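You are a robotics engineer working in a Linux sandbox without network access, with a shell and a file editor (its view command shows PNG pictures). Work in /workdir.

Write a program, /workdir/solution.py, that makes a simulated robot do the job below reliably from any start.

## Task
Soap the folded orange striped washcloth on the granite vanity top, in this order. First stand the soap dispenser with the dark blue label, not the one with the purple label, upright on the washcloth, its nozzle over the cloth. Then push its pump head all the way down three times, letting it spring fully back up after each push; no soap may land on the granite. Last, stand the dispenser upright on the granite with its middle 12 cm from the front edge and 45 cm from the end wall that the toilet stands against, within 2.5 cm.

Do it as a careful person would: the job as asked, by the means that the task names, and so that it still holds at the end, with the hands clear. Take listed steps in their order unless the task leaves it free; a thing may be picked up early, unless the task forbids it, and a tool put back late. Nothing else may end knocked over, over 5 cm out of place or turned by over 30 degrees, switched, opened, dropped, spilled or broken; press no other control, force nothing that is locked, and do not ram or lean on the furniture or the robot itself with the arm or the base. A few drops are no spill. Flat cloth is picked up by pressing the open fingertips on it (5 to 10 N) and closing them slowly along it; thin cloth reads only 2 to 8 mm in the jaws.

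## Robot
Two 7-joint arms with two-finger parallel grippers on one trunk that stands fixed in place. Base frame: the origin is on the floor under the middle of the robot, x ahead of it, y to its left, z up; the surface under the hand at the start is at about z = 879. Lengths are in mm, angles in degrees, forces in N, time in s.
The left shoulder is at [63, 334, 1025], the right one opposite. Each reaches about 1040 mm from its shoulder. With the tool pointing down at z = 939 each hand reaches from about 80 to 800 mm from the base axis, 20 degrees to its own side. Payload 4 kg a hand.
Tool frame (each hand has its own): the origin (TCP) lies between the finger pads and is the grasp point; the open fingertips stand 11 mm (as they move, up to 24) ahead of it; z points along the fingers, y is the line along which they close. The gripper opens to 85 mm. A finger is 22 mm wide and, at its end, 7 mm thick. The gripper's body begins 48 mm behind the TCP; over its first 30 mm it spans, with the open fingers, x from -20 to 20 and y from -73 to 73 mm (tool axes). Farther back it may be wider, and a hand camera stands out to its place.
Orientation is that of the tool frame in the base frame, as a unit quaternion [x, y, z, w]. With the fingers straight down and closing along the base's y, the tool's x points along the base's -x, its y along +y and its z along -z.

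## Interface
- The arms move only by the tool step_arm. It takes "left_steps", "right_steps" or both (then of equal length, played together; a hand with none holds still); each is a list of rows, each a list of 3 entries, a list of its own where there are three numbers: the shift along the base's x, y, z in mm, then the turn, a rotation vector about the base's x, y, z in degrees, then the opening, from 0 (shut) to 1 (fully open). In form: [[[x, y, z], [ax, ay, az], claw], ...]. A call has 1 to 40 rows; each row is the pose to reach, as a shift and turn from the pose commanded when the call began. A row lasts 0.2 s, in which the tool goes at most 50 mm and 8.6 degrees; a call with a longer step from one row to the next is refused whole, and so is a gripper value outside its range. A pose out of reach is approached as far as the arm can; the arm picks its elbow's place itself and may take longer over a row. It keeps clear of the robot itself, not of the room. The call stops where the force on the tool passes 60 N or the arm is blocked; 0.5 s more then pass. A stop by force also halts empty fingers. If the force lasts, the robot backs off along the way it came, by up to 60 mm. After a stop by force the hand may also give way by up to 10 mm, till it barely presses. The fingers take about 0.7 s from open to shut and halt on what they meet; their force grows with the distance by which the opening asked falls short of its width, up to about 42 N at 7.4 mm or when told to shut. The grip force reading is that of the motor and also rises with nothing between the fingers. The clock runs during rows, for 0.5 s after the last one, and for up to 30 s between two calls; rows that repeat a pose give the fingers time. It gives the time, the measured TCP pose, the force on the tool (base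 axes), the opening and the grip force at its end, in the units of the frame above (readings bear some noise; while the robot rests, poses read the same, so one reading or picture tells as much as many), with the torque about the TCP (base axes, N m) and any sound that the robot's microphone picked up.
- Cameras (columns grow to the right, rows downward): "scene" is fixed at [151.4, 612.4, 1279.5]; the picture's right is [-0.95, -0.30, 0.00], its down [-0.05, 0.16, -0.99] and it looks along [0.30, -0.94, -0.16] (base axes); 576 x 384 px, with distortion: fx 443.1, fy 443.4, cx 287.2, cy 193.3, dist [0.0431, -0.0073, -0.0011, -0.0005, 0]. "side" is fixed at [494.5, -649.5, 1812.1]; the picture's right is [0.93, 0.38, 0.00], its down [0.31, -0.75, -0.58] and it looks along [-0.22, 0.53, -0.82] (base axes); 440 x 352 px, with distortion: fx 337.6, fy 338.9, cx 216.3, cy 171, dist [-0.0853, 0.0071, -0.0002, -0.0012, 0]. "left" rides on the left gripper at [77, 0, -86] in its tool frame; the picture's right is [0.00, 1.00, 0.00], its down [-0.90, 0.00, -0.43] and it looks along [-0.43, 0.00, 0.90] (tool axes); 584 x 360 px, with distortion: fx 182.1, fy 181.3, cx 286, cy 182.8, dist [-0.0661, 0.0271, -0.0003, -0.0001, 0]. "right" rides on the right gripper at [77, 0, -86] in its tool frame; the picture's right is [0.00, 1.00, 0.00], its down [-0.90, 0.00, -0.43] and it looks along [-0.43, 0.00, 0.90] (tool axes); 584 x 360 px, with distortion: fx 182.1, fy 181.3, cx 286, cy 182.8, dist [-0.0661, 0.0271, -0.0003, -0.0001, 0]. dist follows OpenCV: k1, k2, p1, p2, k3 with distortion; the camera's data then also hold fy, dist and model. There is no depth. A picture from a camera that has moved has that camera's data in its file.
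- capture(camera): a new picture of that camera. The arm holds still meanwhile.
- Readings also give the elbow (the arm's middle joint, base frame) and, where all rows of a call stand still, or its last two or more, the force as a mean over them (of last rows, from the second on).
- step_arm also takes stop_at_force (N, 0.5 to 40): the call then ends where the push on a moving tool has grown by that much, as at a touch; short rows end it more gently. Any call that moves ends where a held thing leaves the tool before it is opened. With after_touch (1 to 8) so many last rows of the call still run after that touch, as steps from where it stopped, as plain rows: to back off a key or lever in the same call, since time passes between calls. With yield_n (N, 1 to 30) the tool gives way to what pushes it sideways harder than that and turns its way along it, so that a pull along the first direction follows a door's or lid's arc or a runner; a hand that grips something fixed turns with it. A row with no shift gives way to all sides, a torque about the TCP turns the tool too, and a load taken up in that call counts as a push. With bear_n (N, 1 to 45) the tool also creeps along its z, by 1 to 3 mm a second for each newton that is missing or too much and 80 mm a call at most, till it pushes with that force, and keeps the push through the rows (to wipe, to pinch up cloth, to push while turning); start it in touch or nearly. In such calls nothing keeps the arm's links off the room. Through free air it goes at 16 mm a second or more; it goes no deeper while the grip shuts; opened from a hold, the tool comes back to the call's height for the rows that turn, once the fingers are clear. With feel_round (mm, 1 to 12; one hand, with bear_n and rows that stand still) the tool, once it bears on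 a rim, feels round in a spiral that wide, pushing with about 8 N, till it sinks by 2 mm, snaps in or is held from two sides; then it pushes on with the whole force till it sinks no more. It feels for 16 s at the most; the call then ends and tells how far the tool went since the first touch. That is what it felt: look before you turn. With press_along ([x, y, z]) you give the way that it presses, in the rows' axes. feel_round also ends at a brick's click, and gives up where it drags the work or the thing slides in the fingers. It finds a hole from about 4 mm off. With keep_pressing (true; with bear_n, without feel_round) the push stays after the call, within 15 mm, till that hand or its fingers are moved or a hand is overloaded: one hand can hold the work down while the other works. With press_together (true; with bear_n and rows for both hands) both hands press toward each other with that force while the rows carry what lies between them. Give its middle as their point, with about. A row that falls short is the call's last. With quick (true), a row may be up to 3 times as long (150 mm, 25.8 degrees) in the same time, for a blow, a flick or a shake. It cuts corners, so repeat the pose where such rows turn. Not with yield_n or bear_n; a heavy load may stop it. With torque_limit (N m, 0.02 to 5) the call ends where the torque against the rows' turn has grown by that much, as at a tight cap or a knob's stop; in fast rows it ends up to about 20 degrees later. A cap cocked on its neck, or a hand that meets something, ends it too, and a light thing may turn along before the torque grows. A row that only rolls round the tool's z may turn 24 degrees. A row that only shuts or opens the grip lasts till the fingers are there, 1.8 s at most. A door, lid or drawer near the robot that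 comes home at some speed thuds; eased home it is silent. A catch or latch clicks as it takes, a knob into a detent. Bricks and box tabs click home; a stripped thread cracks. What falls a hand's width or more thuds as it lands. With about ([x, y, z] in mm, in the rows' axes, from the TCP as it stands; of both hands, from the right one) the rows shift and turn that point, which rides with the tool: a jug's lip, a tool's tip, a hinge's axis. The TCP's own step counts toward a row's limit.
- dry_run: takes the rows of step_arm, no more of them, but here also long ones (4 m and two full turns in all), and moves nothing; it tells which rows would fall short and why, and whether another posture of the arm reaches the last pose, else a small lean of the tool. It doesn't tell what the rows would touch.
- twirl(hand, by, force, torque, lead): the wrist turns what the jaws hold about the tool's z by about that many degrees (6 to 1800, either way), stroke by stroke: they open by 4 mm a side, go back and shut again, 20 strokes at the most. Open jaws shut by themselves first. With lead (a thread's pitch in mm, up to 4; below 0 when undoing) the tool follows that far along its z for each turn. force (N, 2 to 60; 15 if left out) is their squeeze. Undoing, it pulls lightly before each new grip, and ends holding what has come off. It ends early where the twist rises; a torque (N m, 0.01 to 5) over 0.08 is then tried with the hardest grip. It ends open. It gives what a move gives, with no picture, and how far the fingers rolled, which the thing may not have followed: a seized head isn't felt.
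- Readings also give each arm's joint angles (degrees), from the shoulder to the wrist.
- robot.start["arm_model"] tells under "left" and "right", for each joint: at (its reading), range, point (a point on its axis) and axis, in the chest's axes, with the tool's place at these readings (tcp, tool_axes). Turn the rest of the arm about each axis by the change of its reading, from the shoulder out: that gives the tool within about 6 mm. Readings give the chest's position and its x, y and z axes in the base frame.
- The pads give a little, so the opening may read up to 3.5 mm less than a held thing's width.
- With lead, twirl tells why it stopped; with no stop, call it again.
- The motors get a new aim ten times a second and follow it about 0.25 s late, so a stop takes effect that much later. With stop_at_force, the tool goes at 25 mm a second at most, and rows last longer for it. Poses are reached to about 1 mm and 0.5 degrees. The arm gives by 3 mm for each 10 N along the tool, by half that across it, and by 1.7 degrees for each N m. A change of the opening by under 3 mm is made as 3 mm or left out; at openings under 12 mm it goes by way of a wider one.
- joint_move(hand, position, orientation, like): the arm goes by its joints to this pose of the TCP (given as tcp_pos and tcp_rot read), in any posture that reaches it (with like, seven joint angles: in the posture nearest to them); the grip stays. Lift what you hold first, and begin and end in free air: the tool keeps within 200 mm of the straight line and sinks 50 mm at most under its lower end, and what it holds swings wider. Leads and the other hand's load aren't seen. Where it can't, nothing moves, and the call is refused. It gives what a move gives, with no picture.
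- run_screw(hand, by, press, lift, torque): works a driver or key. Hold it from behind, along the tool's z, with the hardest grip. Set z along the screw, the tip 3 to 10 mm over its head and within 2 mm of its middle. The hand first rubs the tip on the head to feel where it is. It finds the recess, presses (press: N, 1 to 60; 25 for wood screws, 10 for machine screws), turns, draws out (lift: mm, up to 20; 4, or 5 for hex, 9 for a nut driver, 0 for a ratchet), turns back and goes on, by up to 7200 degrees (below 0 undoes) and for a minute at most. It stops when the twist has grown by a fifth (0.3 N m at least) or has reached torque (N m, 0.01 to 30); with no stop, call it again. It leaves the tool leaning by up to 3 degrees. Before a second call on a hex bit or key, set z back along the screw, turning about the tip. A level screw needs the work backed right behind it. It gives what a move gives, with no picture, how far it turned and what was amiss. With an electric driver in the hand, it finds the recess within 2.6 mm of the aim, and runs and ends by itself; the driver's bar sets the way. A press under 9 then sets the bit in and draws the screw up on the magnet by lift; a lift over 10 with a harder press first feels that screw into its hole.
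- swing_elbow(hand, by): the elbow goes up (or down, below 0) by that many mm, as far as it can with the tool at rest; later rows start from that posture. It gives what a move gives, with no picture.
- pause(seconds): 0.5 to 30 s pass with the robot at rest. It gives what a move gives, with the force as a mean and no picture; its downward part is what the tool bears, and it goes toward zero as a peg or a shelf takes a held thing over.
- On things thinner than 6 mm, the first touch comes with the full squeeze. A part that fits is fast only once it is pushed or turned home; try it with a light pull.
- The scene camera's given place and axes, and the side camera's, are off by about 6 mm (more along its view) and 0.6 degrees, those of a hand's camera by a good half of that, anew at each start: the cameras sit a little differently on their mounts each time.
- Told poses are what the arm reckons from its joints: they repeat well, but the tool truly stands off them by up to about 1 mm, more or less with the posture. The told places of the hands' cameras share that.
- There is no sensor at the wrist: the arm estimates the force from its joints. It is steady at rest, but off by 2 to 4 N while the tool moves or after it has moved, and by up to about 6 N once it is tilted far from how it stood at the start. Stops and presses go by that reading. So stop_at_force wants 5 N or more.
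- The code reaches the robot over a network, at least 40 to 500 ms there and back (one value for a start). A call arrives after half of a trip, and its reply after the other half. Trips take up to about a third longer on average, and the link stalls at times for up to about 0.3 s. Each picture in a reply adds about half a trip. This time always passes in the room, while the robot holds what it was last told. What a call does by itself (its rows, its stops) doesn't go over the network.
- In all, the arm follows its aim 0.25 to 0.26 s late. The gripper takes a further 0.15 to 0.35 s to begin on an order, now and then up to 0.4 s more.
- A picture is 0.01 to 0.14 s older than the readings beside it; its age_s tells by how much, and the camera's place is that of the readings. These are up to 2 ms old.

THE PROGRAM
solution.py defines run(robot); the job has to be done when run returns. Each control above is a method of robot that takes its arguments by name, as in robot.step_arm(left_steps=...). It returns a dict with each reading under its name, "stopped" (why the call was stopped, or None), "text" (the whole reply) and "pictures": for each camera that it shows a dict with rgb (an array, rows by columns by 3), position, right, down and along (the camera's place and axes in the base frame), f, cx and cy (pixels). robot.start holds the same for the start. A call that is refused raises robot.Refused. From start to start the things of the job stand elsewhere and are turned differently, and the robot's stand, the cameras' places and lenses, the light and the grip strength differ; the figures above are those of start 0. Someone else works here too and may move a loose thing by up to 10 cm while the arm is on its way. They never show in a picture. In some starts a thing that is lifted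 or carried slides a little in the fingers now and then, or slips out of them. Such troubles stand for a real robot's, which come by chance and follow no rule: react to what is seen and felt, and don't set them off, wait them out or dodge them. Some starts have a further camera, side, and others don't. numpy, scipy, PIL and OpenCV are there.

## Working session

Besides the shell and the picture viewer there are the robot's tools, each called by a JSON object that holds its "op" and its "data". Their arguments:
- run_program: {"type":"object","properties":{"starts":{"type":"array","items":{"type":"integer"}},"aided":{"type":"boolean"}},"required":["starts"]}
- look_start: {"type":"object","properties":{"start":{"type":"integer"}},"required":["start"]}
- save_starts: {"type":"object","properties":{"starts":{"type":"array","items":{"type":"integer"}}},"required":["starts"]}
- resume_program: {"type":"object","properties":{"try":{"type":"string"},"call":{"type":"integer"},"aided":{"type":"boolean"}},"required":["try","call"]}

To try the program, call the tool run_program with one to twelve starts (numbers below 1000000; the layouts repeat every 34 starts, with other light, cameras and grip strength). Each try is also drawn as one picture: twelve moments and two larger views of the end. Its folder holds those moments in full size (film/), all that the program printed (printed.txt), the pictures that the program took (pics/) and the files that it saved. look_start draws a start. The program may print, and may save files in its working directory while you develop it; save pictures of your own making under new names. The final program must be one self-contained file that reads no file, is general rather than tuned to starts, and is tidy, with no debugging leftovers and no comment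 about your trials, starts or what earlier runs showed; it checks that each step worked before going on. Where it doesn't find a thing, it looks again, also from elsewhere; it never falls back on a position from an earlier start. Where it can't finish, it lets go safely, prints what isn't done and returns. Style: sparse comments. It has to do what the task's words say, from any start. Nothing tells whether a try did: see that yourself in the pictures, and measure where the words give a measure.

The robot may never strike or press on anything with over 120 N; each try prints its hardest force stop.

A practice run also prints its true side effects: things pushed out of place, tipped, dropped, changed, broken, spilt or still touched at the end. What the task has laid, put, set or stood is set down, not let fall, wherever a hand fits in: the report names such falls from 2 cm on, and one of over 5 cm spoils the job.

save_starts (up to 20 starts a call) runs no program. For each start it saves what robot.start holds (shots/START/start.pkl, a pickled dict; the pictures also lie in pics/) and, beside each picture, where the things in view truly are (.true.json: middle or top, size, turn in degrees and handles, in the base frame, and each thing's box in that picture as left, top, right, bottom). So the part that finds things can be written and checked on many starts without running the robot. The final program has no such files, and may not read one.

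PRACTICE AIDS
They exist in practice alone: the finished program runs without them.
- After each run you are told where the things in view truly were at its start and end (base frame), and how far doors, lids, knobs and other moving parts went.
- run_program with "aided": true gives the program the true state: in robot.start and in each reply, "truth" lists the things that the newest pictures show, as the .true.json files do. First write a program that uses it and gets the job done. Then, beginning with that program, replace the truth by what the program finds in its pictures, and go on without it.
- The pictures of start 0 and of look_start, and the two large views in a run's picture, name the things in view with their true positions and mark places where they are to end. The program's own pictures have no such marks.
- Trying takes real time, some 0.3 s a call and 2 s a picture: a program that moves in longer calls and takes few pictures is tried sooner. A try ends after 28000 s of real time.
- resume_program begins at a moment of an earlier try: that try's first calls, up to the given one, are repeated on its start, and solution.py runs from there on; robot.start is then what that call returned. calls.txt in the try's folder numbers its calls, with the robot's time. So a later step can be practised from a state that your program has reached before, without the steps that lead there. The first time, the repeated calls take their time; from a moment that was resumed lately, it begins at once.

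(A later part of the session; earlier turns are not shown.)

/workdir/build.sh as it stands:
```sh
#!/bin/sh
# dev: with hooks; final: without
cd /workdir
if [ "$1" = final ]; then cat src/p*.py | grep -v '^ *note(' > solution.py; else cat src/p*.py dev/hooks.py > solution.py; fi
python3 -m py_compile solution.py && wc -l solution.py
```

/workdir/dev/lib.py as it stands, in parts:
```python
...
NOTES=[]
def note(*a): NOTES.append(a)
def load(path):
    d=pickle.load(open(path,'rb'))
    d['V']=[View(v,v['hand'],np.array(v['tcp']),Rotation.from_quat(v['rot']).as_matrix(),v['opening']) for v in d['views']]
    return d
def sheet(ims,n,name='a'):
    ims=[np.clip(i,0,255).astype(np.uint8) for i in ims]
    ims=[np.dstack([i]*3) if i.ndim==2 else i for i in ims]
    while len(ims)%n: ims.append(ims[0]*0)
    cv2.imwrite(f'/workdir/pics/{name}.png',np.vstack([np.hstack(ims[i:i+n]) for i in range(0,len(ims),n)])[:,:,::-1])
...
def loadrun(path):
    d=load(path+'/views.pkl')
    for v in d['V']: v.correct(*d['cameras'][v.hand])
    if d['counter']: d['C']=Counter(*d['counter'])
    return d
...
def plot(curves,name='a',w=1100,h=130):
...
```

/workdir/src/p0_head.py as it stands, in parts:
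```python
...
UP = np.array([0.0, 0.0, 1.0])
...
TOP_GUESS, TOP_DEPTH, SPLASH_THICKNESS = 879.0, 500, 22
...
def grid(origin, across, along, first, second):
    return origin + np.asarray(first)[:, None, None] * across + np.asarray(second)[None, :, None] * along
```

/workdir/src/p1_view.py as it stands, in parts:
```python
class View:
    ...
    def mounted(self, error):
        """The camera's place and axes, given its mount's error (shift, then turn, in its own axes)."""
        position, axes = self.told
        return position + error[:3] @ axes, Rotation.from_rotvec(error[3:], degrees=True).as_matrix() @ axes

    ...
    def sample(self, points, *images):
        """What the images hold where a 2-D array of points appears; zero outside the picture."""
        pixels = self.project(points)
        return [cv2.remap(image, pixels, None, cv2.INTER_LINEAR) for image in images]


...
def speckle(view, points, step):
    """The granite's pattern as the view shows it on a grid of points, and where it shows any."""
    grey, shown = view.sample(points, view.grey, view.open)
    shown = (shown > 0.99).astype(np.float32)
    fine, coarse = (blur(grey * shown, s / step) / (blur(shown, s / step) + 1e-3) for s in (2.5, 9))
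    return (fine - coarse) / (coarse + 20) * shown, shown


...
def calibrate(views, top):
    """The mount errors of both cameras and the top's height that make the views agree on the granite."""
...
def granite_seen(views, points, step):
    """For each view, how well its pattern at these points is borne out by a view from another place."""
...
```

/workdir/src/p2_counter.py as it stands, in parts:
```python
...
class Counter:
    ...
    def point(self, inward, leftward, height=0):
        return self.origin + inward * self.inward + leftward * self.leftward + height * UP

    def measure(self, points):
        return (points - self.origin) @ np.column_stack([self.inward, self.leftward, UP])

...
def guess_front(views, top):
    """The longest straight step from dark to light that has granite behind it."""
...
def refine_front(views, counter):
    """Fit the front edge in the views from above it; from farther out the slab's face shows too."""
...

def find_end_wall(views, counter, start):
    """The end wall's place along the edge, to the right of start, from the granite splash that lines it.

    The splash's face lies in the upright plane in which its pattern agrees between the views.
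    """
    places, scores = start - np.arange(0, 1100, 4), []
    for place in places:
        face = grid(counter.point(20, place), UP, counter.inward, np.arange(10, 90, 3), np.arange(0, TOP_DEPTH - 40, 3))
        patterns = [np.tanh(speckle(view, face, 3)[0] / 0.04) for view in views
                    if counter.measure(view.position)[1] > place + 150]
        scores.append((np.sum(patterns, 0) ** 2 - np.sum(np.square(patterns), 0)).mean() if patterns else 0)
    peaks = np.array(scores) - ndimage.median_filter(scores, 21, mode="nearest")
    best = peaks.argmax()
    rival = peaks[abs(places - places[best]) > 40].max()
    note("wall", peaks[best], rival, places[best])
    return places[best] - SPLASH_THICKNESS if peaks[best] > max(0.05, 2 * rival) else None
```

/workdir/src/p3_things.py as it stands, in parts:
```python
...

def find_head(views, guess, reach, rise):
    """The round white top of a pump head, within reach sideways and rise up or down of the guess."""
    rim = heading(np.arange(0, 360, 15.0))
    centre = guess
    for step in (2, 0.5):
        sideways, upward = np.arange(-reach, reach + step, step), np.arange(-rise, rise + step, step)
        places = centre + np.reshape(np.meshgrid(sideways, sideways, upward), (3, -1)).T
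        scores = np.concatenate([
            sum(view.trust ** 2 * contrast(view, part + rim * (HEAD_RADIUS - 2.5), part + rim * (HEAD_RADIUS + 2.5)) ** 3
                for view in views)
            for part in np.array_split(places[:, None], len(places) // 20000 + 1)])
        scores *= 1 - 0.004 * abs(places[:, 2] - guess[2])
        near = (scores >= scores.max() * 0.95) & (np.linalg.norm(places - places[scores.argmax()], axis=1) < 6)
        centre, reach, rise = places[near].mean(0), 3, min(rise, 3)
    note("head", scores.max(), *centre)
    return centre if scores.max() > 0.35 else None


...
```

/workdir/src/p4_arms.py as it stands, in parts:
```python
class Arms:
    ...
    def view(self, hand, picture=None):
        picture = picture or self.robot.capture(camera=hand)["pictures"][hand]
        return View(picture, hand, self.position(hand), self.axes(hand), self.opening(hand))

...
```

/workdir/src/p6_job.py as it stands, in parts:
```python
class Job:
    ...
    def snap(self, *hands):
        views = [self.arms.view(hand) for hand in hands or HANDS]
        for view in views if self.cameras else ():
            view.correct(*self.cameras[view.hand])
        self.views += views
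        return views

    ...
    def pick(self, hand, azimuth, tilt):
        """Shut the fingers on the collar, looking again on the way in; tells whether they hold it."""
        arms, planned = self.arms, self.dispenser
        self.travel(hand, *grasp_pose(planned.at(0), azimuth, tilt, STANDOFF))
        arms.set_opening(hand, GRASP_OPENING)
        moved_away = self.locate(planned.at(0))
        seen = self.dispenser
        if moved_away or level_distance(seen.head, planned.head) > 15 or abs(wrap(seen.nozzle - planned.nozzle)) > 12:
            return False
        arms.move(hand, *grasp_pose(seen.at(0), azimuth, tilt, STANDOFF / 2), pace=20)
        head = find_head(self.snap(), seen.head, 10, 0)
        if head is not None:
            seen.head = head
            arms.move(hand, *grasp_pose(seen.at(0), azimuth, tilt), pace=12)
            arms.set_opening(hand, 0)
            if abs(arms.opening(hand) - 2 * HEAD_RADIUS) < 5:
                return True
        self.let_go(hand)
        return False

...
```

View /workdir/pics/a.png

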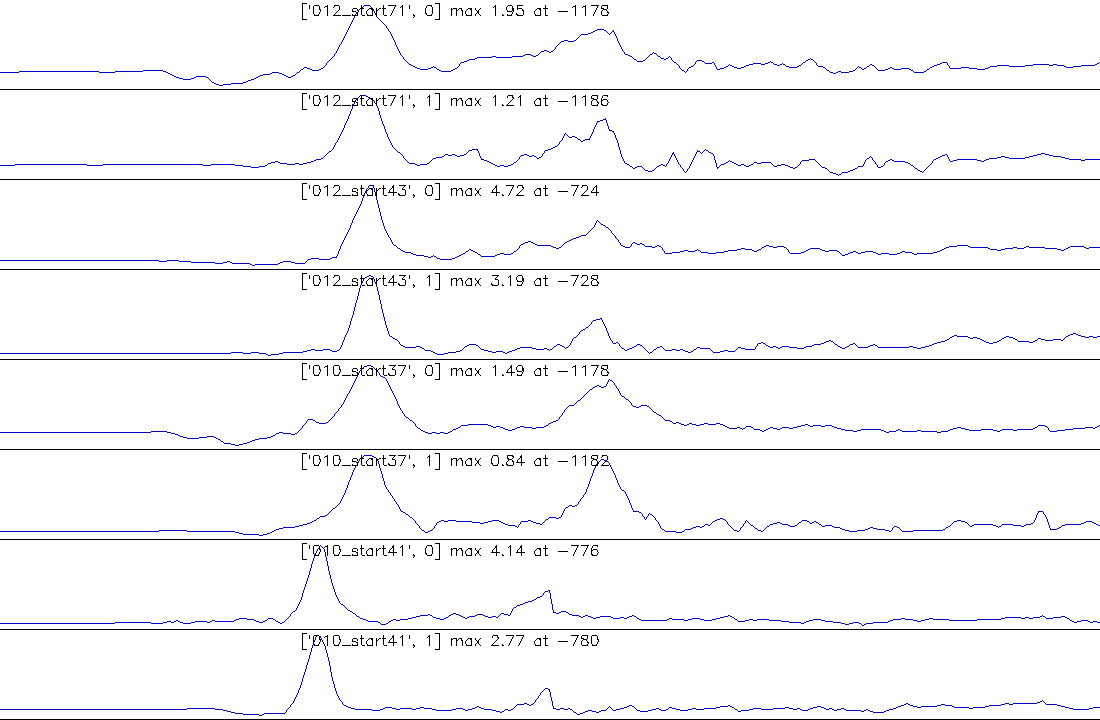

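View /workdir/pics/b.png

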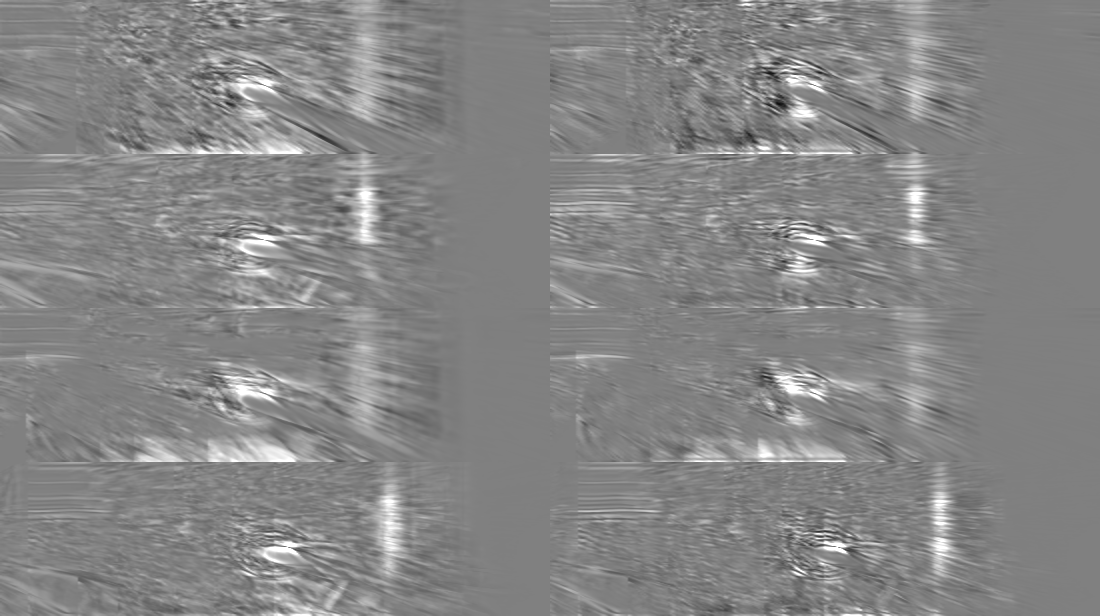

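```bash
cd /workdir && cat > dev/t10.py <<'E'
exec(open('/workdir/dev/lib.py').read())
def sweep(views,C,start,minb=100):
    places, scores = start - np.arange(0, 1100, 4), []
    pos=np.array([v.position for v in views])
    apart=(spatial.distance.cdist(pos,pos)>minb).astype(np.float32)
    for place in places:
        face = grid(C.point(20, place), UP, C.inward, np.arange(16, 90, 3), np.arange(0, TOP_DEPTH - 80, 3))
        P=np.array([np.tanh(speckle(v, face, 3)[0] / 0.04)*(C.measure(v.position)[1] > place + 150) for v in views])
        scores.append((P*np.tensordot(apart,P,1)).sum(0).mean(0))
    plane=grid(C.point(20,0),C.leftward,C.inward,places,np.arange(0,TOP_DEPTH-80,4))
    g=granite_seen(views,plane,4).max(0)
    return places,np.array(scores),g
ims=[];cur=[]
for r in ['012_start71','012_start43','010_start37','010_start41']:
    try: d=loadrun('runs/'+r); C=d['C']; V=d['V']
    except KeyError:
        d=load('runs/'+r+'/views.pkl'); V=d['V']; e,top=calibrate(V,879)
        for v in V: v.position,v.axes=v.mounted(e[v.hand])
        C=refine_front(V,guess_front(V,top)); d['truth']=d['views'][-1].get('truth')
    start=-450 if '37' in r or '71' in r else 0
    for n in (5,9):
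        p,s,g=sweep(V[:n],C,start)
        ims.append(cv2.resize(g.T[:,::-1]*255,(550,154)))
        cur.append((p,np.percentile(ndimage.uniform_filter1d(s,15,axis=1),35,axis=1),r,n))
sheet(ims,2,'b'); plot(cur,h=70)
E
python3 dev/t10.py
```

```text
(no output)
```

View /workdir/pics/a.png

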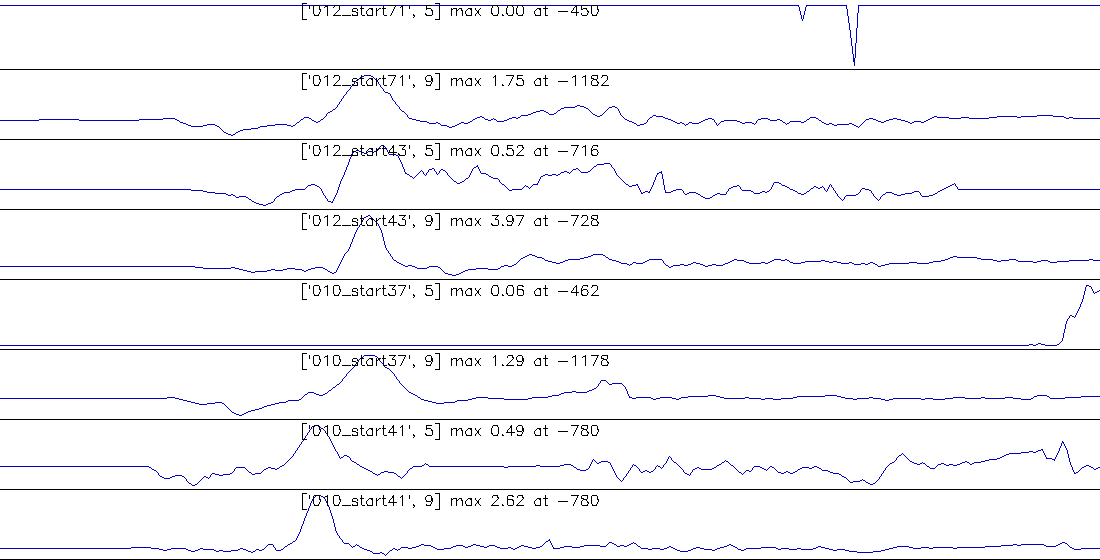

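View /workdir/pics/b.png

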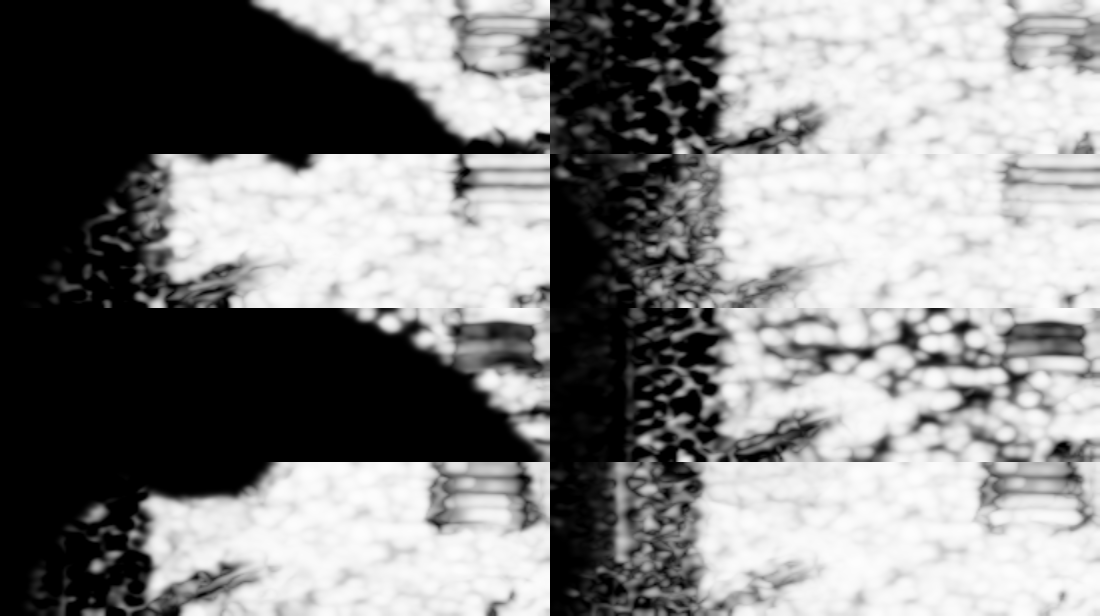

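```bash
cd /workdir && python3 - <<'E'
import re
s=open('src/p2_counter.py').read()
i=s.index('def find_end_wall')
s=s[:i]+'''def find_end_wall(views, counter, start):
    """The end wall's place along the edge, to the right of start, from the granite splash that lines it.

    The top's pattern ends at the splash, and the face's pattern agrees between views in its upright plane.
    """
    places, depths = start - np.arange(0, 1100, 4), np.arange(20, TOP_DEPTH - 60, 3)
    seen = granite_seen(views, grid(counter.origin, counter.leftward, counter.inward, places, depths), 4)
    ends = np.convolve((seen.max(0) > 0.7).mean(1), np.repeat([-1 / 20, 1 / 20], 20), "same")
    positions = [view.position for view in views]
    apart = spatial.distance.cdist(positions, positions) > 100
    scores = np.zeros(len(places))
    for k in np.flatnonzero(ends > 0.25):
        face = grid(counter.point(0, places[k]), UP, counter.inward, np.arange(16, 90, 3), depths)
        patterns = np.array([np.tanh(speckle(view, face, 3)[0] / 0.04) for view in views])
        columns = (patterns * np.tensordot(apart, patterns, 1)).sum(0).mean(0)
        scores[k] = np.percentile(ndimage.uniform_filter1d(columns, 15), 35)
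    note("wall", scores.max(), ends[scores.argmax()], places[scores.argmax()])
    if scores.max() < 0.25:
        return None
    peak = (scores > 0.75 * scores.max()) & (abs(places - places[scores.argmax()]) < 30)
    return places[peak].mean() - SPLASH_THICKNESS
'''
open('src/p2_counter.py','w').write(s)
s=open('src/p3_things.py').read()
s=s.replace("def find_head(views, guess, reach, rise):","def find_head(views, guess, reach, rise, least=0.35):").replace("scores.max() > 0.35 else None","scores.max() > least else None")
open('src/p3_things.py','w').write(s)
s=open('src/p6_job.py').read()
s=s.replace("find_head(self.snap(), seen.head, 10, 0)","find_head(self.snap(), seen.head, 10, 0, least=0.08)")
open('src/p6_job.py','w').write(s)
E
cat > dev/t10.py <<'E'
exec(open('/workdir/dev/lib.py').read())
for r in ['012_start71','012_start43','010_start37','010_start41','010_start36','010_start42']:
    try: d=loadrun('runs/'+r); C=d['C']; V=d['V']
    except KeyError:
        d=load('runs/'+r+'/views.pkl'); V=d['V']; e,top=calibrate(V,879)
        for v in V: v.position,v.axes=v.mounted(e[v.hand])
        C=refine_front(V,guess_front(V,top))
    start=-450 if '37' in r or '71' in r else 0
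    for n in (5,6,7,9):
        t=time.time(); w=find_end_wall(V[:n],C,start); print(r,n,w,np.array(NOTES[-1][1:]),round(time.time()-t,2))
E
python3 dev/t10.py; ./build.sh
```

```text
012_start71 5 None [   0.     -0.52 -450.  ] 0.01
012_start71 6 None [   0.     -0.52 -450.  ] 0.02
012_start71 7 -1204.0 [    1.73     0.61 -1182.  ] 0.07
012_start71 9 -1204.0 [    1.75     0.63 -1182.  ] 0.08
012_start43 5 -752.0 [   0.52    0.27 -716.  ] 0.04
012_start43 6 -750.0 [   1.71    0.53 -732.  ] 0.06
012_start43 7 -750.0 [   2.79    0.47 -728.  ] 0.06
012_start43 9 -750.0 [   3.97    0.46 -728.  ] 0.08
010_start37 5 None [   0.     -0.41 -450.  ] 0.01
010_start37 6 None [   0.     -0.41 -450.  ] 0.02
010_start37 7 -1200.0 [    0.72     0.4  -1174.  ] 0.07
010_start37 9 -1200.0 [    1.29     0.48 -1178.  ] 0.1
010_start41 5 -802.0 [   0.49    0.41 -780.  ] 0.06
010_start41 6 -798.0 [   1.75    0.66 -776.  ] 0.06
010_start41 7 -798.0 [   2.61    0.66 -776.  ] 0.07
010_start41 9 -798.0 [   2.62    0.71 -780.  ] 0.1
010_start36 5 -748.0 [   0.44    0.46 -728.  ] 0.05
010_start36 6 -752.0 [   1.6     0.58 -728.  ] 0.06
010_start36 7 -752.0 [   2.83    0.58 -728.  ] 0.07
010_start36 9 -752.0 [   2.83    0.58 -728.  ] 0.1
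010_start42 5 -800.0 [   0.73    0.52 -780.  ] 0.05
010_start42 6 -800.0 [   2.26    0.59 -776.  ] 0.06
010_start42 7 -800.0 [   3.48    0.61 -776.  ] 0.07
010_start42 9 -800.0 [   3.66    0.6  -776.  ] 0.1
1007 solution.py
```

{"op": "run_program", "data": {"starts": [43,71], "aided": true}}

```text
start 43: the program ran to its end; ended at 135 s after 104 calls; force stops 0; side effects: none; picture: runs/013_start43/film.png
truly, at the start (base frame, mm): blue soap bottle middle [652.0, 165.0, 961.0], turned -145.0 degrees; orange washcloth middle [335.0, -73.0, 890.0], its own corners [[425.0, 29.0, 882.0], [409.0, 32.0, 887.0], [409.0, 35.0, 893.0], [426.0, 13.0, 897.0]], 27% lying open; blue soap pump middle [648.0, 171.0, 1072.0], slid to -0.0 (shut 0.0, open 13.0); vanity top top [390.0, -330.0, 879.0], turned 180.0 degrees; lilac soap pump middle [684.0, 79.0, 1044.0], slid to -0.0 (shut 0.0, open 13.0); tall plastic cup middle [615.0, -26.0, 963.0], turned -125.0 degrees
truly, at the end (base frame, mm): blue soap bottle middle [355.0, -301.0, 961.0], turned -160.0 degrees; orange washcloth middle [335.0, -73.0, 890.0], its own corners [[425.0, 29.0, 882.0], [409.0, 32.0, 887.0], [409.0, 35.0, 893.0], [426.0, 13.0, 897.0]], 27% lying open; blue soap pump middle [353.0, -293.0, 1072.0], slid to -0.0 (shut 0.0, open 13.0); vanity top top [390.0, -330.0, 879.0], turned 180.0 degrees; paper towel roll middle [534.0, -514.0, 1023.0], turned 180.0 degrees; paper towel stand middle [534.0, -514.0, 1040.0], turned -145.0 degrees; bathroom outlet test button middle [306.0, -743.0, 1146.0], slid to -0.0 (shut 0.0, open 3.0); bathroom outlet reset button middle [289.0, -743.0, 1146.0], slid to -0.0 (shut 0.0, open 3.0); lilac soap pump middle [684.0,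 79.0, 1044.0], slid to -0.0 (shut 0.0, open 13.0); cold faucet handle middle [677.0, 262.0, 944.0], turned to 0.0 degrees (shut 0.0, open 75.0)
truly, parts that move: blue soap pump slides from 0 (shut) to 13 (open) mm: -0 at the start, -0 to 13 on the way, -0 at the end; lilac soap pump slides from 0 (shut) to 13 (open) mm: -0 at the start, -0 to -0 on the way, -0 at the end; cold faucet handle turns from 0 (shut) to 75 (open) degrees: 0 at the start, 0 to 0 on the way, 0 at the end; bathroom spray trigger turns from 0 (shut) to 22 (open) degrees: -0 at the start, -0 to -0 on the way, -0 at the end; hot faucet handle turns from 0 (shut) to 75 (open) degrees: 0 at the start, 0 to 0 on the way, 0 at the end; sink drain lift rod slides from 0 (shut) to 24 (open) mm: -0 at the start, -0 to -0 on the way, -0 at the end; wipes tub lid turns from 0 (shut) to 120 (open) degrees: -0 at the start, -0 to -0 on the way, -0 at the end; glass spray trigger turns from 0 (shut) to 22 (open) degrees: -0 at the start, -0 to -0 on the way, -0 at the end
Done: the cloth is soaped and the dispenser stands at its place.
plans ['r60/35/44', 'r46/40/47'] r46/0 cpu 8 trust [np.float64(1.0), np.float64(1.0)] goal [4, -1, 0] end [5.0, -1.0] maxerr [7.0, 8.1, 3.0, 19.3]
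t=73 moved blue soap bottle [0.0, 1.0, -5.0] yaw -161.0>-161.0 tilt 1
t=82 moved blue soap bottle [-1.0, -1.0, 8.0] yaw -161.0>-161.0 tilt 1
t=86 moved blue soap bottle [0.0, 0.0, -6.0] yaw -161.0>-161.0 tilt 1
t=94 moved blue soap bottle [-1.0, -1.0, 8.0] yaw -161.0>-161.0 tilt 1
t=98 moved blue soap bottle [1.0, 1.0, -6.0] yaw -161.0>-161.0 tilt 1
t=107 moved blue soap bottle [0.0, -1.0, 8.0] yaw -161.0>-161.0 tilt 1

start 71: the program ran to its end; ended at 91 s after 64 calls; force stops 0; side effects: soap blue pump was pressed out of turn; picture: runs/013_start71/film.png
truly, at the start (base frame, mm): blue soap bottle middle [770.0, 251.0, 961.0], turned -100.0 degrees; orange washcloth middle [783.0, 44.0, 890.0], its own corners [[775.0, 179.0, 882.0], [762.0, 171.0, 887.0], [759.0, 173.0, 893.0], [787.0, 169.0, 897.0]], 27% lying open; blue soap pump middle [762.0, 252.0, 1072.0], slid to -0.0 (shut 0.0, open 13.0); vanity top top [1004.0, -99.0, 879.0], turned -135.0 degrees
truly, at the end (base frame, mm): blue soap bottle middle [767.0, 62.0, 979.0], turned -112.0 degrees; orange washcloth middle [783.0, 44.0, 890.0], its own corners [[775.0, 179.0, 882.0], [761.0, 171.0, 887.0], [759.0, 172.0, 893.0], [787.0, 169.0, 897.0]], 27% lying open; blue soap pump middle [761.0, 65.0, 1091.0], slid to -0.0 (shut 0.0, open 13.0); vanity top top [1004.0, -99.0, 879.0], turned -135.0 degrees; tall plastic cup middle [948.0, 275.0, 963.0], turned -80.0 degrees; lilac soap pump middle [923.0, 398.0, 1044.0], slid to -0.0 (shut 0.0, open 13.0)
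truly, parts that move: blue soap pump slides from 0 (shut) to 13 (open) mm: -0 at the start, -0 to 13 on the way, -0 at the end; bathroom spray trigger turns from 0 (shut) to 22 (open) degrees: -0 at the start, -0 to -0 on the way, -0 at the end; wipes tub lid turns from 0 (shut) to 120 (open) degrees: -0 at the start, -0 to -0 on the way, -0 at the end; hot faucet handle turns from 0 (shut) to 75 (open) degrees: 0 at the start, 0 to 0 on the way, 0 at the end; glass spray trigger turns from 0 (shut) to 22 (open) degrees: -0 at the start, -0 to -0 on the way, -0 at the end; cold faucet handle turns from 0 (shut) to 75 (open) degrees: 0 at the start, 0 to 0 on the way, 0 at the end; sink drain lift rod slides from 0 (shut) to 24 (open) mm: -0 at the start, -0 to -0 on the way, -0 at the end; lilac soap pump slides from 0 (shut) to 13 (open) mm: -0 at the start, -0 to -0 on the way, -0 at the end
Stopped: the pump head was not felt to go all the way down. Not done: push the pump three times; stand it at its place.
plans ['r40/80/28'] l-21/35 cpu 6 trust [np.float64(1.0), np.float64(0.98)] goal [6, 1, 1] end [-188.0, 168.0] maxerr [2.1, 2.5, 34.0, 24.1]
t=88 ['stops so far: 1', 'stopped in row 5 (left hand): the arm was blocked; the commanded pose is now the measured one']
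t=91 ['stops so far: 1']
t=91 moved blue soap bottle [-2.0, 1.0, 5.0] yaw -112.0>-112.0 tilt 0
```

```bash
cd /workdir && sed -n '/> pick/,$p' runs/013_start43/log.txt | cut -c1-190 | head -130
```

```text
> pick ['right', 60.0, 35] 
24 step_arm right t=40.5 p=[624.9, 115.0, 1158.6] F=[-1.0, 1.2, -1.2] o=50.4/0.0 q=[30, 36, -4, 45, -14, 68, 30] 
25 step_arm right t=41.5 p=[625.3, 115.1, 1116.6] F=[-1.7, 1.3, -0.2] o=50.4/0.0 q=[29, 36, -5, 54, -15, 59, 32] 
> locate [[653.0, 164.0, 880.0]] 
26 capture left
27 capture right
   cloth 1.03
   soap 0.35
   head 1.73 653.92 164.31 1076.70
   nozzle 126.00 1.85 0.18
   ERR head 1.92 -0.69 -0.30 nozzle 1.00 cloth 2.44 2.23
28 step_arm right t=43.4 p=[639.0, 137.4, 1075.8] F=[-0.6, 0.4, -1.8] o=50.4/0.0 q=[30, 40, -5, 53, -14, 57, 32] 
29 capture left
30 capture right
   head 0.27 652.92 164.56 1076.70
31 step_arm right t=45.6 p=[650.6, 160.8, 1040.7] F=[-1.1, -0.4, -0.4] o=50.4/0.0 q=[32, 44, -4, 52, -14, 53, 31] 
32 step_arm right t=47.0 p=[650.4, 161.1, 1041.3] F=[-0.5, 0.5, 0.5] o=26.4/30.8 q=[32, 44, -5, 52, -14, 52, 31] 
   rel 4.17 0.59 -80.30 155.31 0.00
> carry ['right', [653.0, 165.0, 879.0], 60.0, 35] 
33 step_arm right t=48.4 p=[650.7, 159.8, 1083.2] F=[-0.2, -0.6, -2.9] o=26.4/30.8 q=[32, 44, -4, 45, -13, 60, 29] 
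> carry ['right', [615.0, 167.0, 887.0], 59.0, 35] 
34 step_arm right t=49.6 p=[613.2, 162.5, 1084.7] F=[0.0, -0.4, -1.7] o=26.4/31.2 q=[35, 38, -4, 55, -13, 55, 26] 
> carry ['right', [337.0, -71.0, 895.0], 44.0, 35] 
35 step_arm right t=55.8 p=[334.2, -72.9, 1083.5] F=[-0.5, 0.1, -3.0] o=26.4/31.4 q=[38, -14, -4, 122, -3, 37, 4] 
36 capture left
37 capture right
   cloth 0.83
> carry ['right', [335.0, -54.0, 897.0], 44.0, 35] 
38 step_arm right t=57.2 p=[331.7, -57.4, 1084.1] F=[-0.7, 0.1, -1.9] o=26.4/30.7 q=[38, -12, -6, 121, -3, 37, 2] 
39 capture left
40 capture right
   cloth 0.76
> set_down ['right', 897.0] 
41 step_arm right t=60.8 p=[332.6, -56.2, 1056.5] F=[-1.2, 0.2, 2.5] o=26.4/31.2 q=[38, -11, -6, 125, -3, 31, 2] stopped in row 13 (right hand): the force on the tool changed by as much as w
> let_go ['right'] 
42 step_arm right t=62.2 p=[331.7, -57.5, 1054.3] F=[-0.8, 0.5, -1.4] o=50.4/0.1 q=[38, -11, -6, 125, -3, 30, 2] 
   released [334.0, -53.0, 980.0] -161.00 0
43 step_arm right t=64.0 p=[294.7, -93.1, 1128.9] F=[0.1, 0.0, -1.0] o=50.4/0.0 q=[38, -22, -4, 118, -4, 49, 3] 
> locate [[335.0, -54.0, 897.0]] 
44 capture left
45 capture right
   cloth 0.93
   soap 0.22
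   head 1.38 333.16 -51.82 1097.17
   nozzle 110.00 1.38 0.49
   ERR head -0.84 0.18 2.17 nozzle 1.00 cloth 0.25 19.29
> choose_push ['right'] 
   push right 46.24 0
47 step_arm right t=65.5 p=[294.2, -94.4, 1158.3] F=[-1.2, 0.4, 0.0] o=50.4/0.0 q=[38, -22, -4, 113, -4, 54, 3] 
48 step_arm right t=67.5 p=[333.7, -51.2, 1165.9] F=[0.2, -0.7, -0.2] o=50.4/0.0 q=[40, 11, -8, 72, 2, 97, -1] 
49 step_arm right t=69.1 p=[333.6, -51.2, 1166.0] F=[0.2, -0.7, 0.0] o=0.0/22.6 q=[40, 11, -8, 72, 2, 97, -1] 
> locate [[335.0, -54.0, 897.0]] 
50 capture left
51 capture right
   cloth 0.85
   soap 0.29
   head 0.71 330.92 -57.13 1090.05
   nozzle 108.00 0.98 0.30
   ERR head -3.08 -5.13 -4.95 nozzle -1.00 cloth 0.25 19.29
> stroke ['right', 46.0, 0] 
52 step_arm right t=71.2 p=[330.5, -57.2, 1123.8] F=[0.3, -0.1, 0.8] o=0.0/22.8 q=[39, 10, -8, 81, 2, 89, 0] 
53 step_arm right t=72.8 p=[330.9, -56.1, 1110.6] F=[-0.6, -0.6, 12.8] o=0.0/20.9 q=[39, 10, -8, 84, 1, 86, 0] 
!! moved blue soap bottle [0.0, 1.0, -5.0] yaw -161.0>-161.0 tilt 1
54 step_arm right t=74.4 p=[331.2, -55.6, 1103.4] F=[0.3, -1.8, 20.8] o=0.0/21.3 q=[38, 10, -8, 85, 1, 84, 0] 
55 step_arm right t=76.0 p=[331.5, -55.0, 1100.1] F=[-0.3, -1.6, 36.1] o=0.0/21.0 q=[38, 10, -8, 86, 2, 84, 0] 
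56 step_arm right t=77.6 p=[332.2, -54.4, 1100.0] F=[-1.7, -2.5, 45.2] o=0.0/21.1 q=[38, 10, -8, 86, 2, 83, 0] 
57 step_arm right t=79.2 p=[332.2, -54.2, 1099.9] F=[-1.3, -3.5, 49.7] o=0.0/20.9 q=[38, 10, -8, 86, 2, 83, 0] 
58 step_arm right t=81.8 p=[331.0, -57.0, 1158.9] F=[0.3, -0.1, 0.3] o=0.0/23.0 q=[38, 10, -8, 74, 2, 96, 0] 
!! moved blue soap bottle [-1.0, -1.0, 8.0] yaw -161.0>-161.0 tilt 1
   stroke 33.70 0.00 20.50 12.00 13.30 20.00 10.00 35.30 9.90 44.40 9.80 48.90
> choose_push ['right'] 
   push right 45.94 0
60 step_arm right t=82.7 p=[330.5, -56.8, 1159.3] F=[-0.1, -0.5, 1.1] o=0.0/23.1 q=[38, 10, -8, 75, 1, 95, 0] 
> locate [[335.0, -54.0, 897.0]] 
61 capture left
62 capture right
   cloth 0.86
   soap 0.29
   head 0.58 330.18 -56.81 1086.93
   nozzle 108.00 1.27 0.27
   ERR head -3.82 -5.81 -8.07 nozzle -1.00 cloth 0.25 19.29
> stroke ['right', 46.0, 0] 
63 step_arm right t=84.6 p=[330.1, -56.6, 1121.3] F=[0.0, -0.8, 0.8] o=0.0/21.2 q=[38, 10, -9, 82, 2, 89, -1] 
64 step_arm right t=86.2 p=[330.6, -56.3, 1108.2] F=[0.2, -1.6, 14.9] o=0.0/20.9 q=[38, 10, -9, 84, 2, 86, -1] 
!! moved blue soap bottle [0.0, 0.0, -6.0] yaw -161.0>-161.0 tilt 1
65 step_arm right t=87.8 p=[330.9, -55.8, 1101.3] F=[0.7, -0.6, 23.6] o=0.0/20.7 q=[38, 10, -9, 86, 2, 84, -1] 
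66 step_arm right t=89.4 p=[331.4, -55.6, 1100.2] F=[0.0, -1.7, 37.5] o=0.0/20.9 q=[38, 10, -9, 86, 2, 83, -1] 
67 step_arm right t=91.0 p=[331.8, -55.2, 1099.9] F=[-0.7, -2.9, 46.8] o=0.0/21.0 q=[38, 10, -9, 86, 2, 83, -1] 
68 step_arm right t=93.6 p=[330.1, -57.0, 1156.0] F=[-0.1, 0.3, -1.0] o=0.0/22.6 q=[38, 10, -9, 75, 2, 95, -1] 
!! moved blue soap bottle [-1.0, -1.0, 8.0] yaw -161.0>-161.0 tilt 1
   stroke 34.40 0.00 21.30 14.10 14.40 22.80 13.30 36.70 13.00 46.00
> choose_push ['right'] 
   push right 46.05 0
70 step_arm right t=94.5 p=[330.1, -57.1, 1155.8] F=[-0.2, 0.2, -1.0] o=0.0/23.1 q=[38, 10, -9, 75, 2, 95, -1] 
> locate [[335.0, -54.0, 897.0]] 
71 capture left
72 capture right
   cloth 0.86
   soap 0.29
   head 0.50 331.12 -55.60 1089.23
   nozzle 108.00 1.22 0.19
   ERR head -2.88 -4.60 -5.77 nozzle -1.00 cloth 0.25 19.29
> stroke ['right', 46.0, 0] 
73 step_arm right t=96.4 p=[331.7, -55.7, 1123.3] F=[-0.2, -0.9, 0.6] o=0.0/22.7 q=[38, 10, -9, 81, 2, 89, -1] 
74 step_arm right t=98.0 p=[332.0, -54.8, 1109.6] F=[0.0, 0.0, 13.6] o=0.0/20.5 q=[38, 10, -9, 84, 2, 86, -1] 
!! moved blue soap bottle [1.0, 1.0, -6.0] yaw -161.0>-161.0 tilt 1
75 step_arm right t=99.6 p=[332.3, -54.3, 1103.0] F=[0.7, -0.7, 22.7] o=0.0/21.0 q=[38, 10, -9, 85, 2, 84, -1] 
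76 step_arm right t=101.2 p=[332.7, -53.4, 1100.4] F=[-0.8, -0.9, 34.9] o=0.0/20.8 q=[38, 10, -9, 86, 2, 84, -1] 
77 step_arm right t=102.8 p=[333.1, -53.5, 1100.1] F=[-0.8, -2.1, 46.0] o=0.0/21.0 q=[38, 10, -10, 86, 2, 83, -1] 
78 step_arm right t=104.4 p=[332.9, -52.9, 1099.8] F=[-1.0, -2.4, 51.1] o=0.0/20.7 q=[38, 10, -10, 86, 2, 83, -1] 
79 step_arm right t=107.0 p=[331.5, -55.6, 1158.6] F=[0.3, -0.2, -0.4] o=0.0/22.6 q=[38, 10, -10, 74, 2, 95, -1] 
!! moved blue soap bottle [0.0, -1.0, 8.0] yaw -161.0>-161.0 tilt 1
   stroke 34.10 0.00 20.40 13.00 13.80 22.10 11.20 34.30 10.90 45.40 10.60 50.50
> locate [[335.0, -54.0, 897.0]] 
80 capture left
81 capture right
   cloth 0.87
   soap 0.29
   head 0.48 330.87 -55.56 1088.88
   nozzle 106.00 0.93 0.21
   ERR head -3.13 -4.56 -6.12 nozzle -3.00 cloth 1.82 1.62
> choose_grasp [[354.0, -301.0, 879.0]] 
> watch ['left', [331.0, -56.0, 891.0], [354.0, -301.0, 879.0]] 
82 dry left left hand would fall short: row 1 (row 1: the arm would meet the robot's body; short by 42.0 mm and 2.0 degrees; no clear posture reaches the last pose from here)
84 step_arm left t=109.6 p=[342.3, 221.6, 1238.7] F=[1.9, 3.3, 0.7] o=50.4/0.1 q=[15, -7, 39, 99, -47, 100, 102] 
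   grasp right 46.10 40 46.62
> pick ['right', 46.0, 40] 
86 step_arm right t=111.9 p=[287.3, -100.6, 1158.5] F=[-0.4, 1.7, -1.0] o=0.0/23.0 q=[38, -27, -2, 118, -6, 50, 8] 
87 step_arm right t=112.9 p=[287.4, -101.2, 1120.3] F=[-0.1, 1.6, -0.9] o=0.0/22.7 q=[38, -27, -2, 125, -7, 42, 9] 
88 step_arm right t=114.3 p=[287.4, -101.2, 1120.5] F=[0.1, 1.7, -0.8] o=50.4/0.1 q=[38, -27, -2, 125, -7, 42, 9] 
```

```bash
cd /workdir && sed -n '/> pick/,$p' runs/013_start71/log.txt | cut -c1-190 | grep -v capture
```

```text
> pick ['right', 40.0, 80] 
27 step_arm right t=43.0 p=[697.4, 188.8, 1159.3] F=[0.3, -2.6, 0.0] o=50.3/0.1 q=[38, 35, -2, 84, 1, -20, 0] 
28 step_arm right t=44.4 p=[697.0, 190.2, 1054.3] F=[-1.0, -2.5, 0.8] o=50.0/0.0 q=[38, 44, -2, 90, 1, -34, 0] 
> locate [[771.0, 251.0, 881.0]] 
   cloth 0.53
   soap 0.31
   head 1.19 771.01 250.80 1079.34
   nozzle 174.00 1.23 0.25
   ERR head 1.01 -0.20 2.34 nozzle 4.00 cloth 0.92 0.51
31 step_arm right t=46.4 p=[730.5, 217.0, 1044.9] F=[-1.0, -2.1, -1.1] o=50.0/0.0 q=[38, 49, -2, 80, 1, -30, 0] 
   head 1.55 771.15 250.80 1079.34
34 step_arm right t=48.6 p=[764.9, 246.5, 1037.8] F=[1.1, -1.6, 1.0] o=50.3/0.0 q=[38, 55, -1, 69, 1, -24, 0] 
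35 step_arm right t=50.5 p=[764.8, 246.4, 1037.5] F=[1.1, -1.4, 1.3] o=26.4/34.4 q=[38, 55, -1, 69, 1, -24, 0] 
   rel 6.94 0.22 -76.50 -139.65 0.00
> carry ['right', [771.0, 251.0, 881.0], 40.0, 80] 
36 step_arm right t=52.1 p=[765.6, 245.2, 1080.9] F=[0.4, -3.7, -3.7] o=26.4/35.5 q=[38, 52, -2, 67, 1, -19, 0] 
> carry ['right', [778.0, 148.0, 888.0], 34.0, 80] 
37 step_arm right t=54.3 p=[771.0, 142.9, 1079.6] F=[-2.1, -0.9, -2.0] o=26.4/34.2 q=[33, 45, 0, 82, 0, -27, 0] 
> carry ['right', [784.0, 45.0, 895.0], 28.0, 80] 
38 step_arm right t=56.5 p=[776.4, 41.1, 1080.5] F=[0.2, -1.6, -2.0] o=26.4/34.2 q=[28, 40, 1, 93, 1, -33, -1] 
   cloth 0.88
> carry ['right', [767.0, 62.0, 898.0], 28.0, 80] 
41 step_arm right t=58.0 p=[760.0, 57.9, 1080.0] F=[-1.1, -2.3, -1.9] o=26.4/35.2 q=[31, 40, 2, 94, -2, -34, 0] 
   cloth 0.76
> set_down ['right', 898.0] 
44 step_arm right t=61.5 p=[760.2, 58.1, 1054.2] F=[-0.6, -1.4, 1.6] o=26.4/35.0 q=[30, 42, 2, 95, -2, -38, 0] stopped in row 12 (right hand): the force on the tool changed by as much as was
> let_go ['right'] 
45 step_arm right t=62.7 p=[760.3, 58.0, 1053.0] F=[-0.7, -3.1, 1.3] o=50.3/0.2 q=[30, 42, 2, 95, -2, -38, 0] 
   released [767.0, 62.0, 979.0] -112.00 0
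46 step_arm right t=64.5 p=[681.1, 17.6, 1068.2] F=[-0.8, -1.0, 0.0] o=50.3/0.1 q=[31, 33, 1, 112, -2, -46, 1] 
> locate [[767.0, 62.0, 898.0]] 
   cloth 0.68
   soap 0.34
   head 1.54 767.98 61.38 1097.53
   nozzle 162.00 1.44 0.24
   ERR head 1.98 -0.62 2.53 nozzle 4.00 cloth -16.20 17.87
> choose_push ['right'] 
   push left -21.17 35
> watch ['right', [767.0, 62.0, 898.0]] 
51 step_arm right t=66.8 p=[681.8, 16.7, 1159.8] F=[0.2, -1.8, -1.2] o=50.3/0.0 q=[31, 23, 1, 106, -3, -30, 2] 
52 step_arm right t=70.2 p=[554.5, -150.4, 1240.2] F=[-0.4, -1.3, 0.2] o=50.3/0.1 q=[-57, 21, -89, 82, 8, 54, 20] 
53 step_arm left t=74.2 p=[763.1, 63.2, 1168.2] F=[0.0, 0.1, 0.9] o=50.3/0.2 q=[26, 40, 15, 37, -13, 69, 5] 
54 step_arm left t=76.0 p=[763.0, 63.5, 1168.4] F=[0.0, 0.1, 0.9] o=0.0/28.0 q=[26, 40, 15, 37, -13, 69, 5] 
> locate [[767.0, 62.0, 898.0]] 
   cloth 0.91
   soap 0.38
   head 0.96 767.42 61.78 1097.39
   nozzle 192.00 0.28 0.23
   ERR head 1.42 -0.22 2.39 nozzle 34.00 cloth 1.75 0.49
> stroke ['left', -21.0, 35] 
57 step_arm left t=77.9 p=[763.2, 63.5, 1133.9] F=[0.5, 0.8, 1.4] o=0.0/28.4 q=[26, 39, 15, 46, -13, 62, 6] 
58 step_arm left t=79.6 p=[762.4, 62.9, 1118.0] F=[0.7, -0.5, 5.1] o=0.0/24.6 q=[28, 38, 17, 50, -14, 58, 8] 
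59 step_arm left t=81.2 p=[763.3, 62.6, 1111.6] F=[0.7, 0.0, 10.4] o=0.0/24.5 q=[28, 38, 16, 52, -14, 56, 8] 
60 step_arm left t=82.8 p=[763.4, 63.0, 1105.4] F=[1.7, -0.6, 15.3] o=0.0/25.2 q=[28, 38, 16, 54, -14, 54, 8] 
61 step_arm left t=84.4 p=[764.6, 62.4, 1102.6] F=[2.1, -0.8, 22.9] o=0.0/25.2 q=[28, 37, 16, 56, -14, 52, 9] 
62 step_arm left t=86.0 p=[765.0, 62.8, 1102.3] F=[2.8, -1.0, 29.9] o=0.0/24.5 q=[28, 37, 16, 57, -15, 50, 9] 
63 step_arm left t=88.2 p=[767.4, 61.2, 1110.5] F=[1.1, 0.3, 9.5] o=0.0/24.1 q=[28, 36, 16, 58, -14, 48, 9] stopped in row 5 (left hand): the arm was blocked; the commanded pose is now the m
!! ['stops so far: 1', 'stopped in row 5 (left hand): the arm was blocked; the commanded pose is now the measured one']
64 step_arm left t=90.8 p=[766.2, 62.4, 1209.6] F=[1.7, 1.0, -0.2] o=0.0/28.4 q=[25, 39, 16, 33, -14, 70, 5] 
!! ['stops so far: 1']
!! moved blue soap bottle [-2.0, 1.0, 5.0] yaw -112.0>-112.0 tilt 0
   stroke 36.50 0.00 20.60 3.70 14.20 9.00 8.00 13.90 5.20 21.50 4.90 28.50
> withdraw [] 
```

View /workdir/runs/013_start71/film.png

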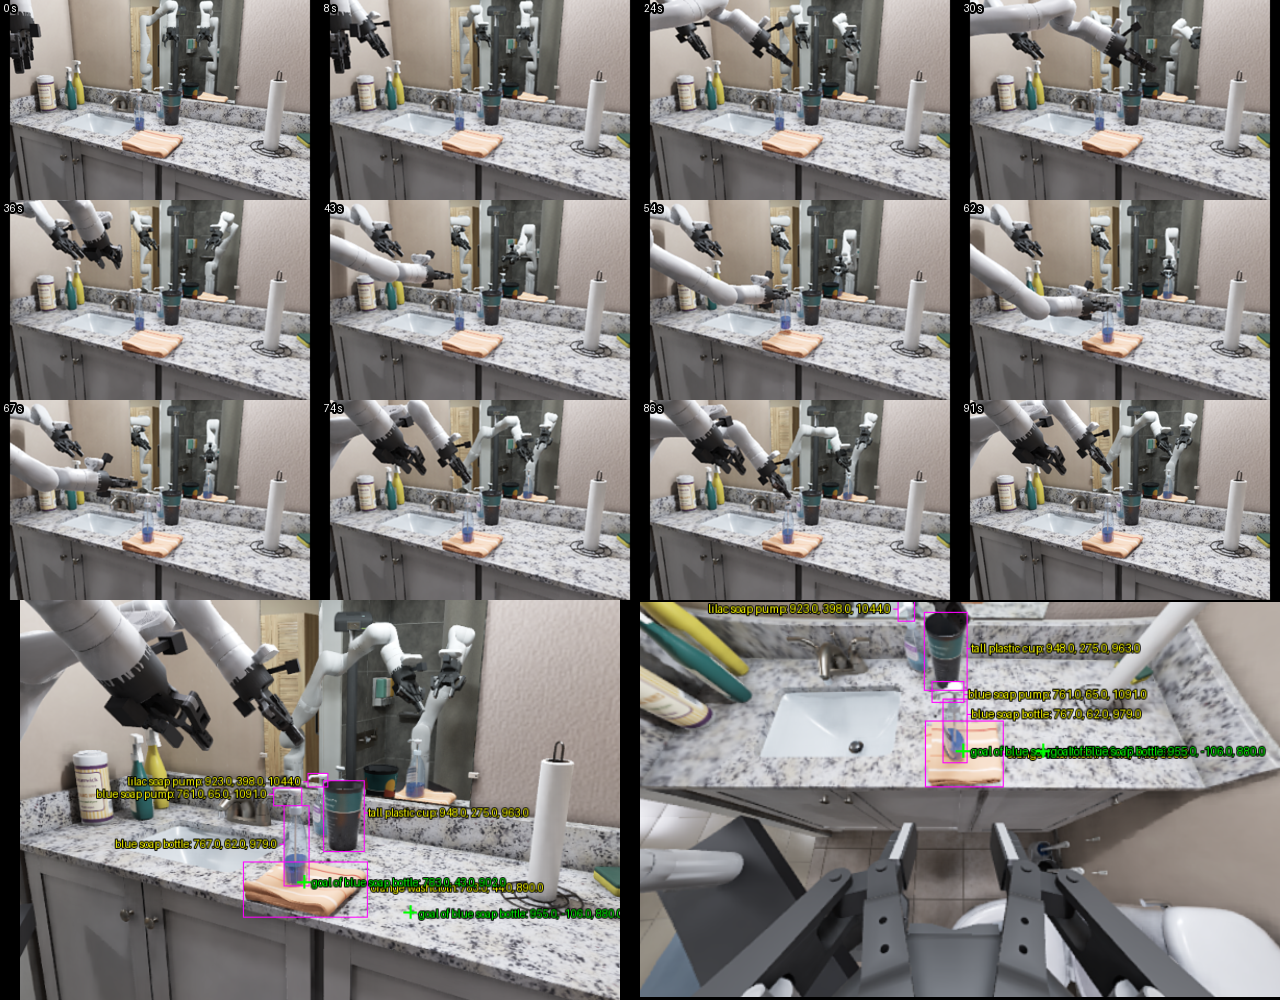

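```bash
cd /workdir && cat > dev/t11.py <<'E'
exec(open('/workdir/dev/lib.py').read())
ims=[]
for r,t in [('013_start43',55.8),('013_start71',56.5)]:
    d=loadrun('runs/'+r); C=d['C']
    idx=[i for i,v in enumerate(d['views']) if v['t']==t]
    c=np.array(d['truth']['orange washcloth']['centre'],float); c[2]=897
    P=grid(c,-C.inward,-C.leftward,np.arange(-150,150),np.arange(-150,150))
    for i in idx:
        v=d['V'][i]; rgb,o,l=v.sample(P,v.rgb,v.orange,v.lit)
        ims+=[rgb,np.dstack([o*255,o*255,(1-l)*255])]
sheet(ims,4)
E
python3 dev/t11.py; sed -n 50,64p runs/013_start71/calls.txt | cut -c1-150
```

```text
50 65.4 s dry_run
51 66.8 s step_arm
52 70.2 s step_arm
53 74.2 s step_arm
54 76.0 s step_arm
55 76.1 s capture
56 76.3 s capture
57 77.9 s step_arm
58 79.6 s step_arm
59 81.2 s step_arm
60 82.8 s step_arm
61 84.4 s step_arm
62 86.0 s step_arm
63 88.2 s step_arm
64 90.8 s step_arm
```

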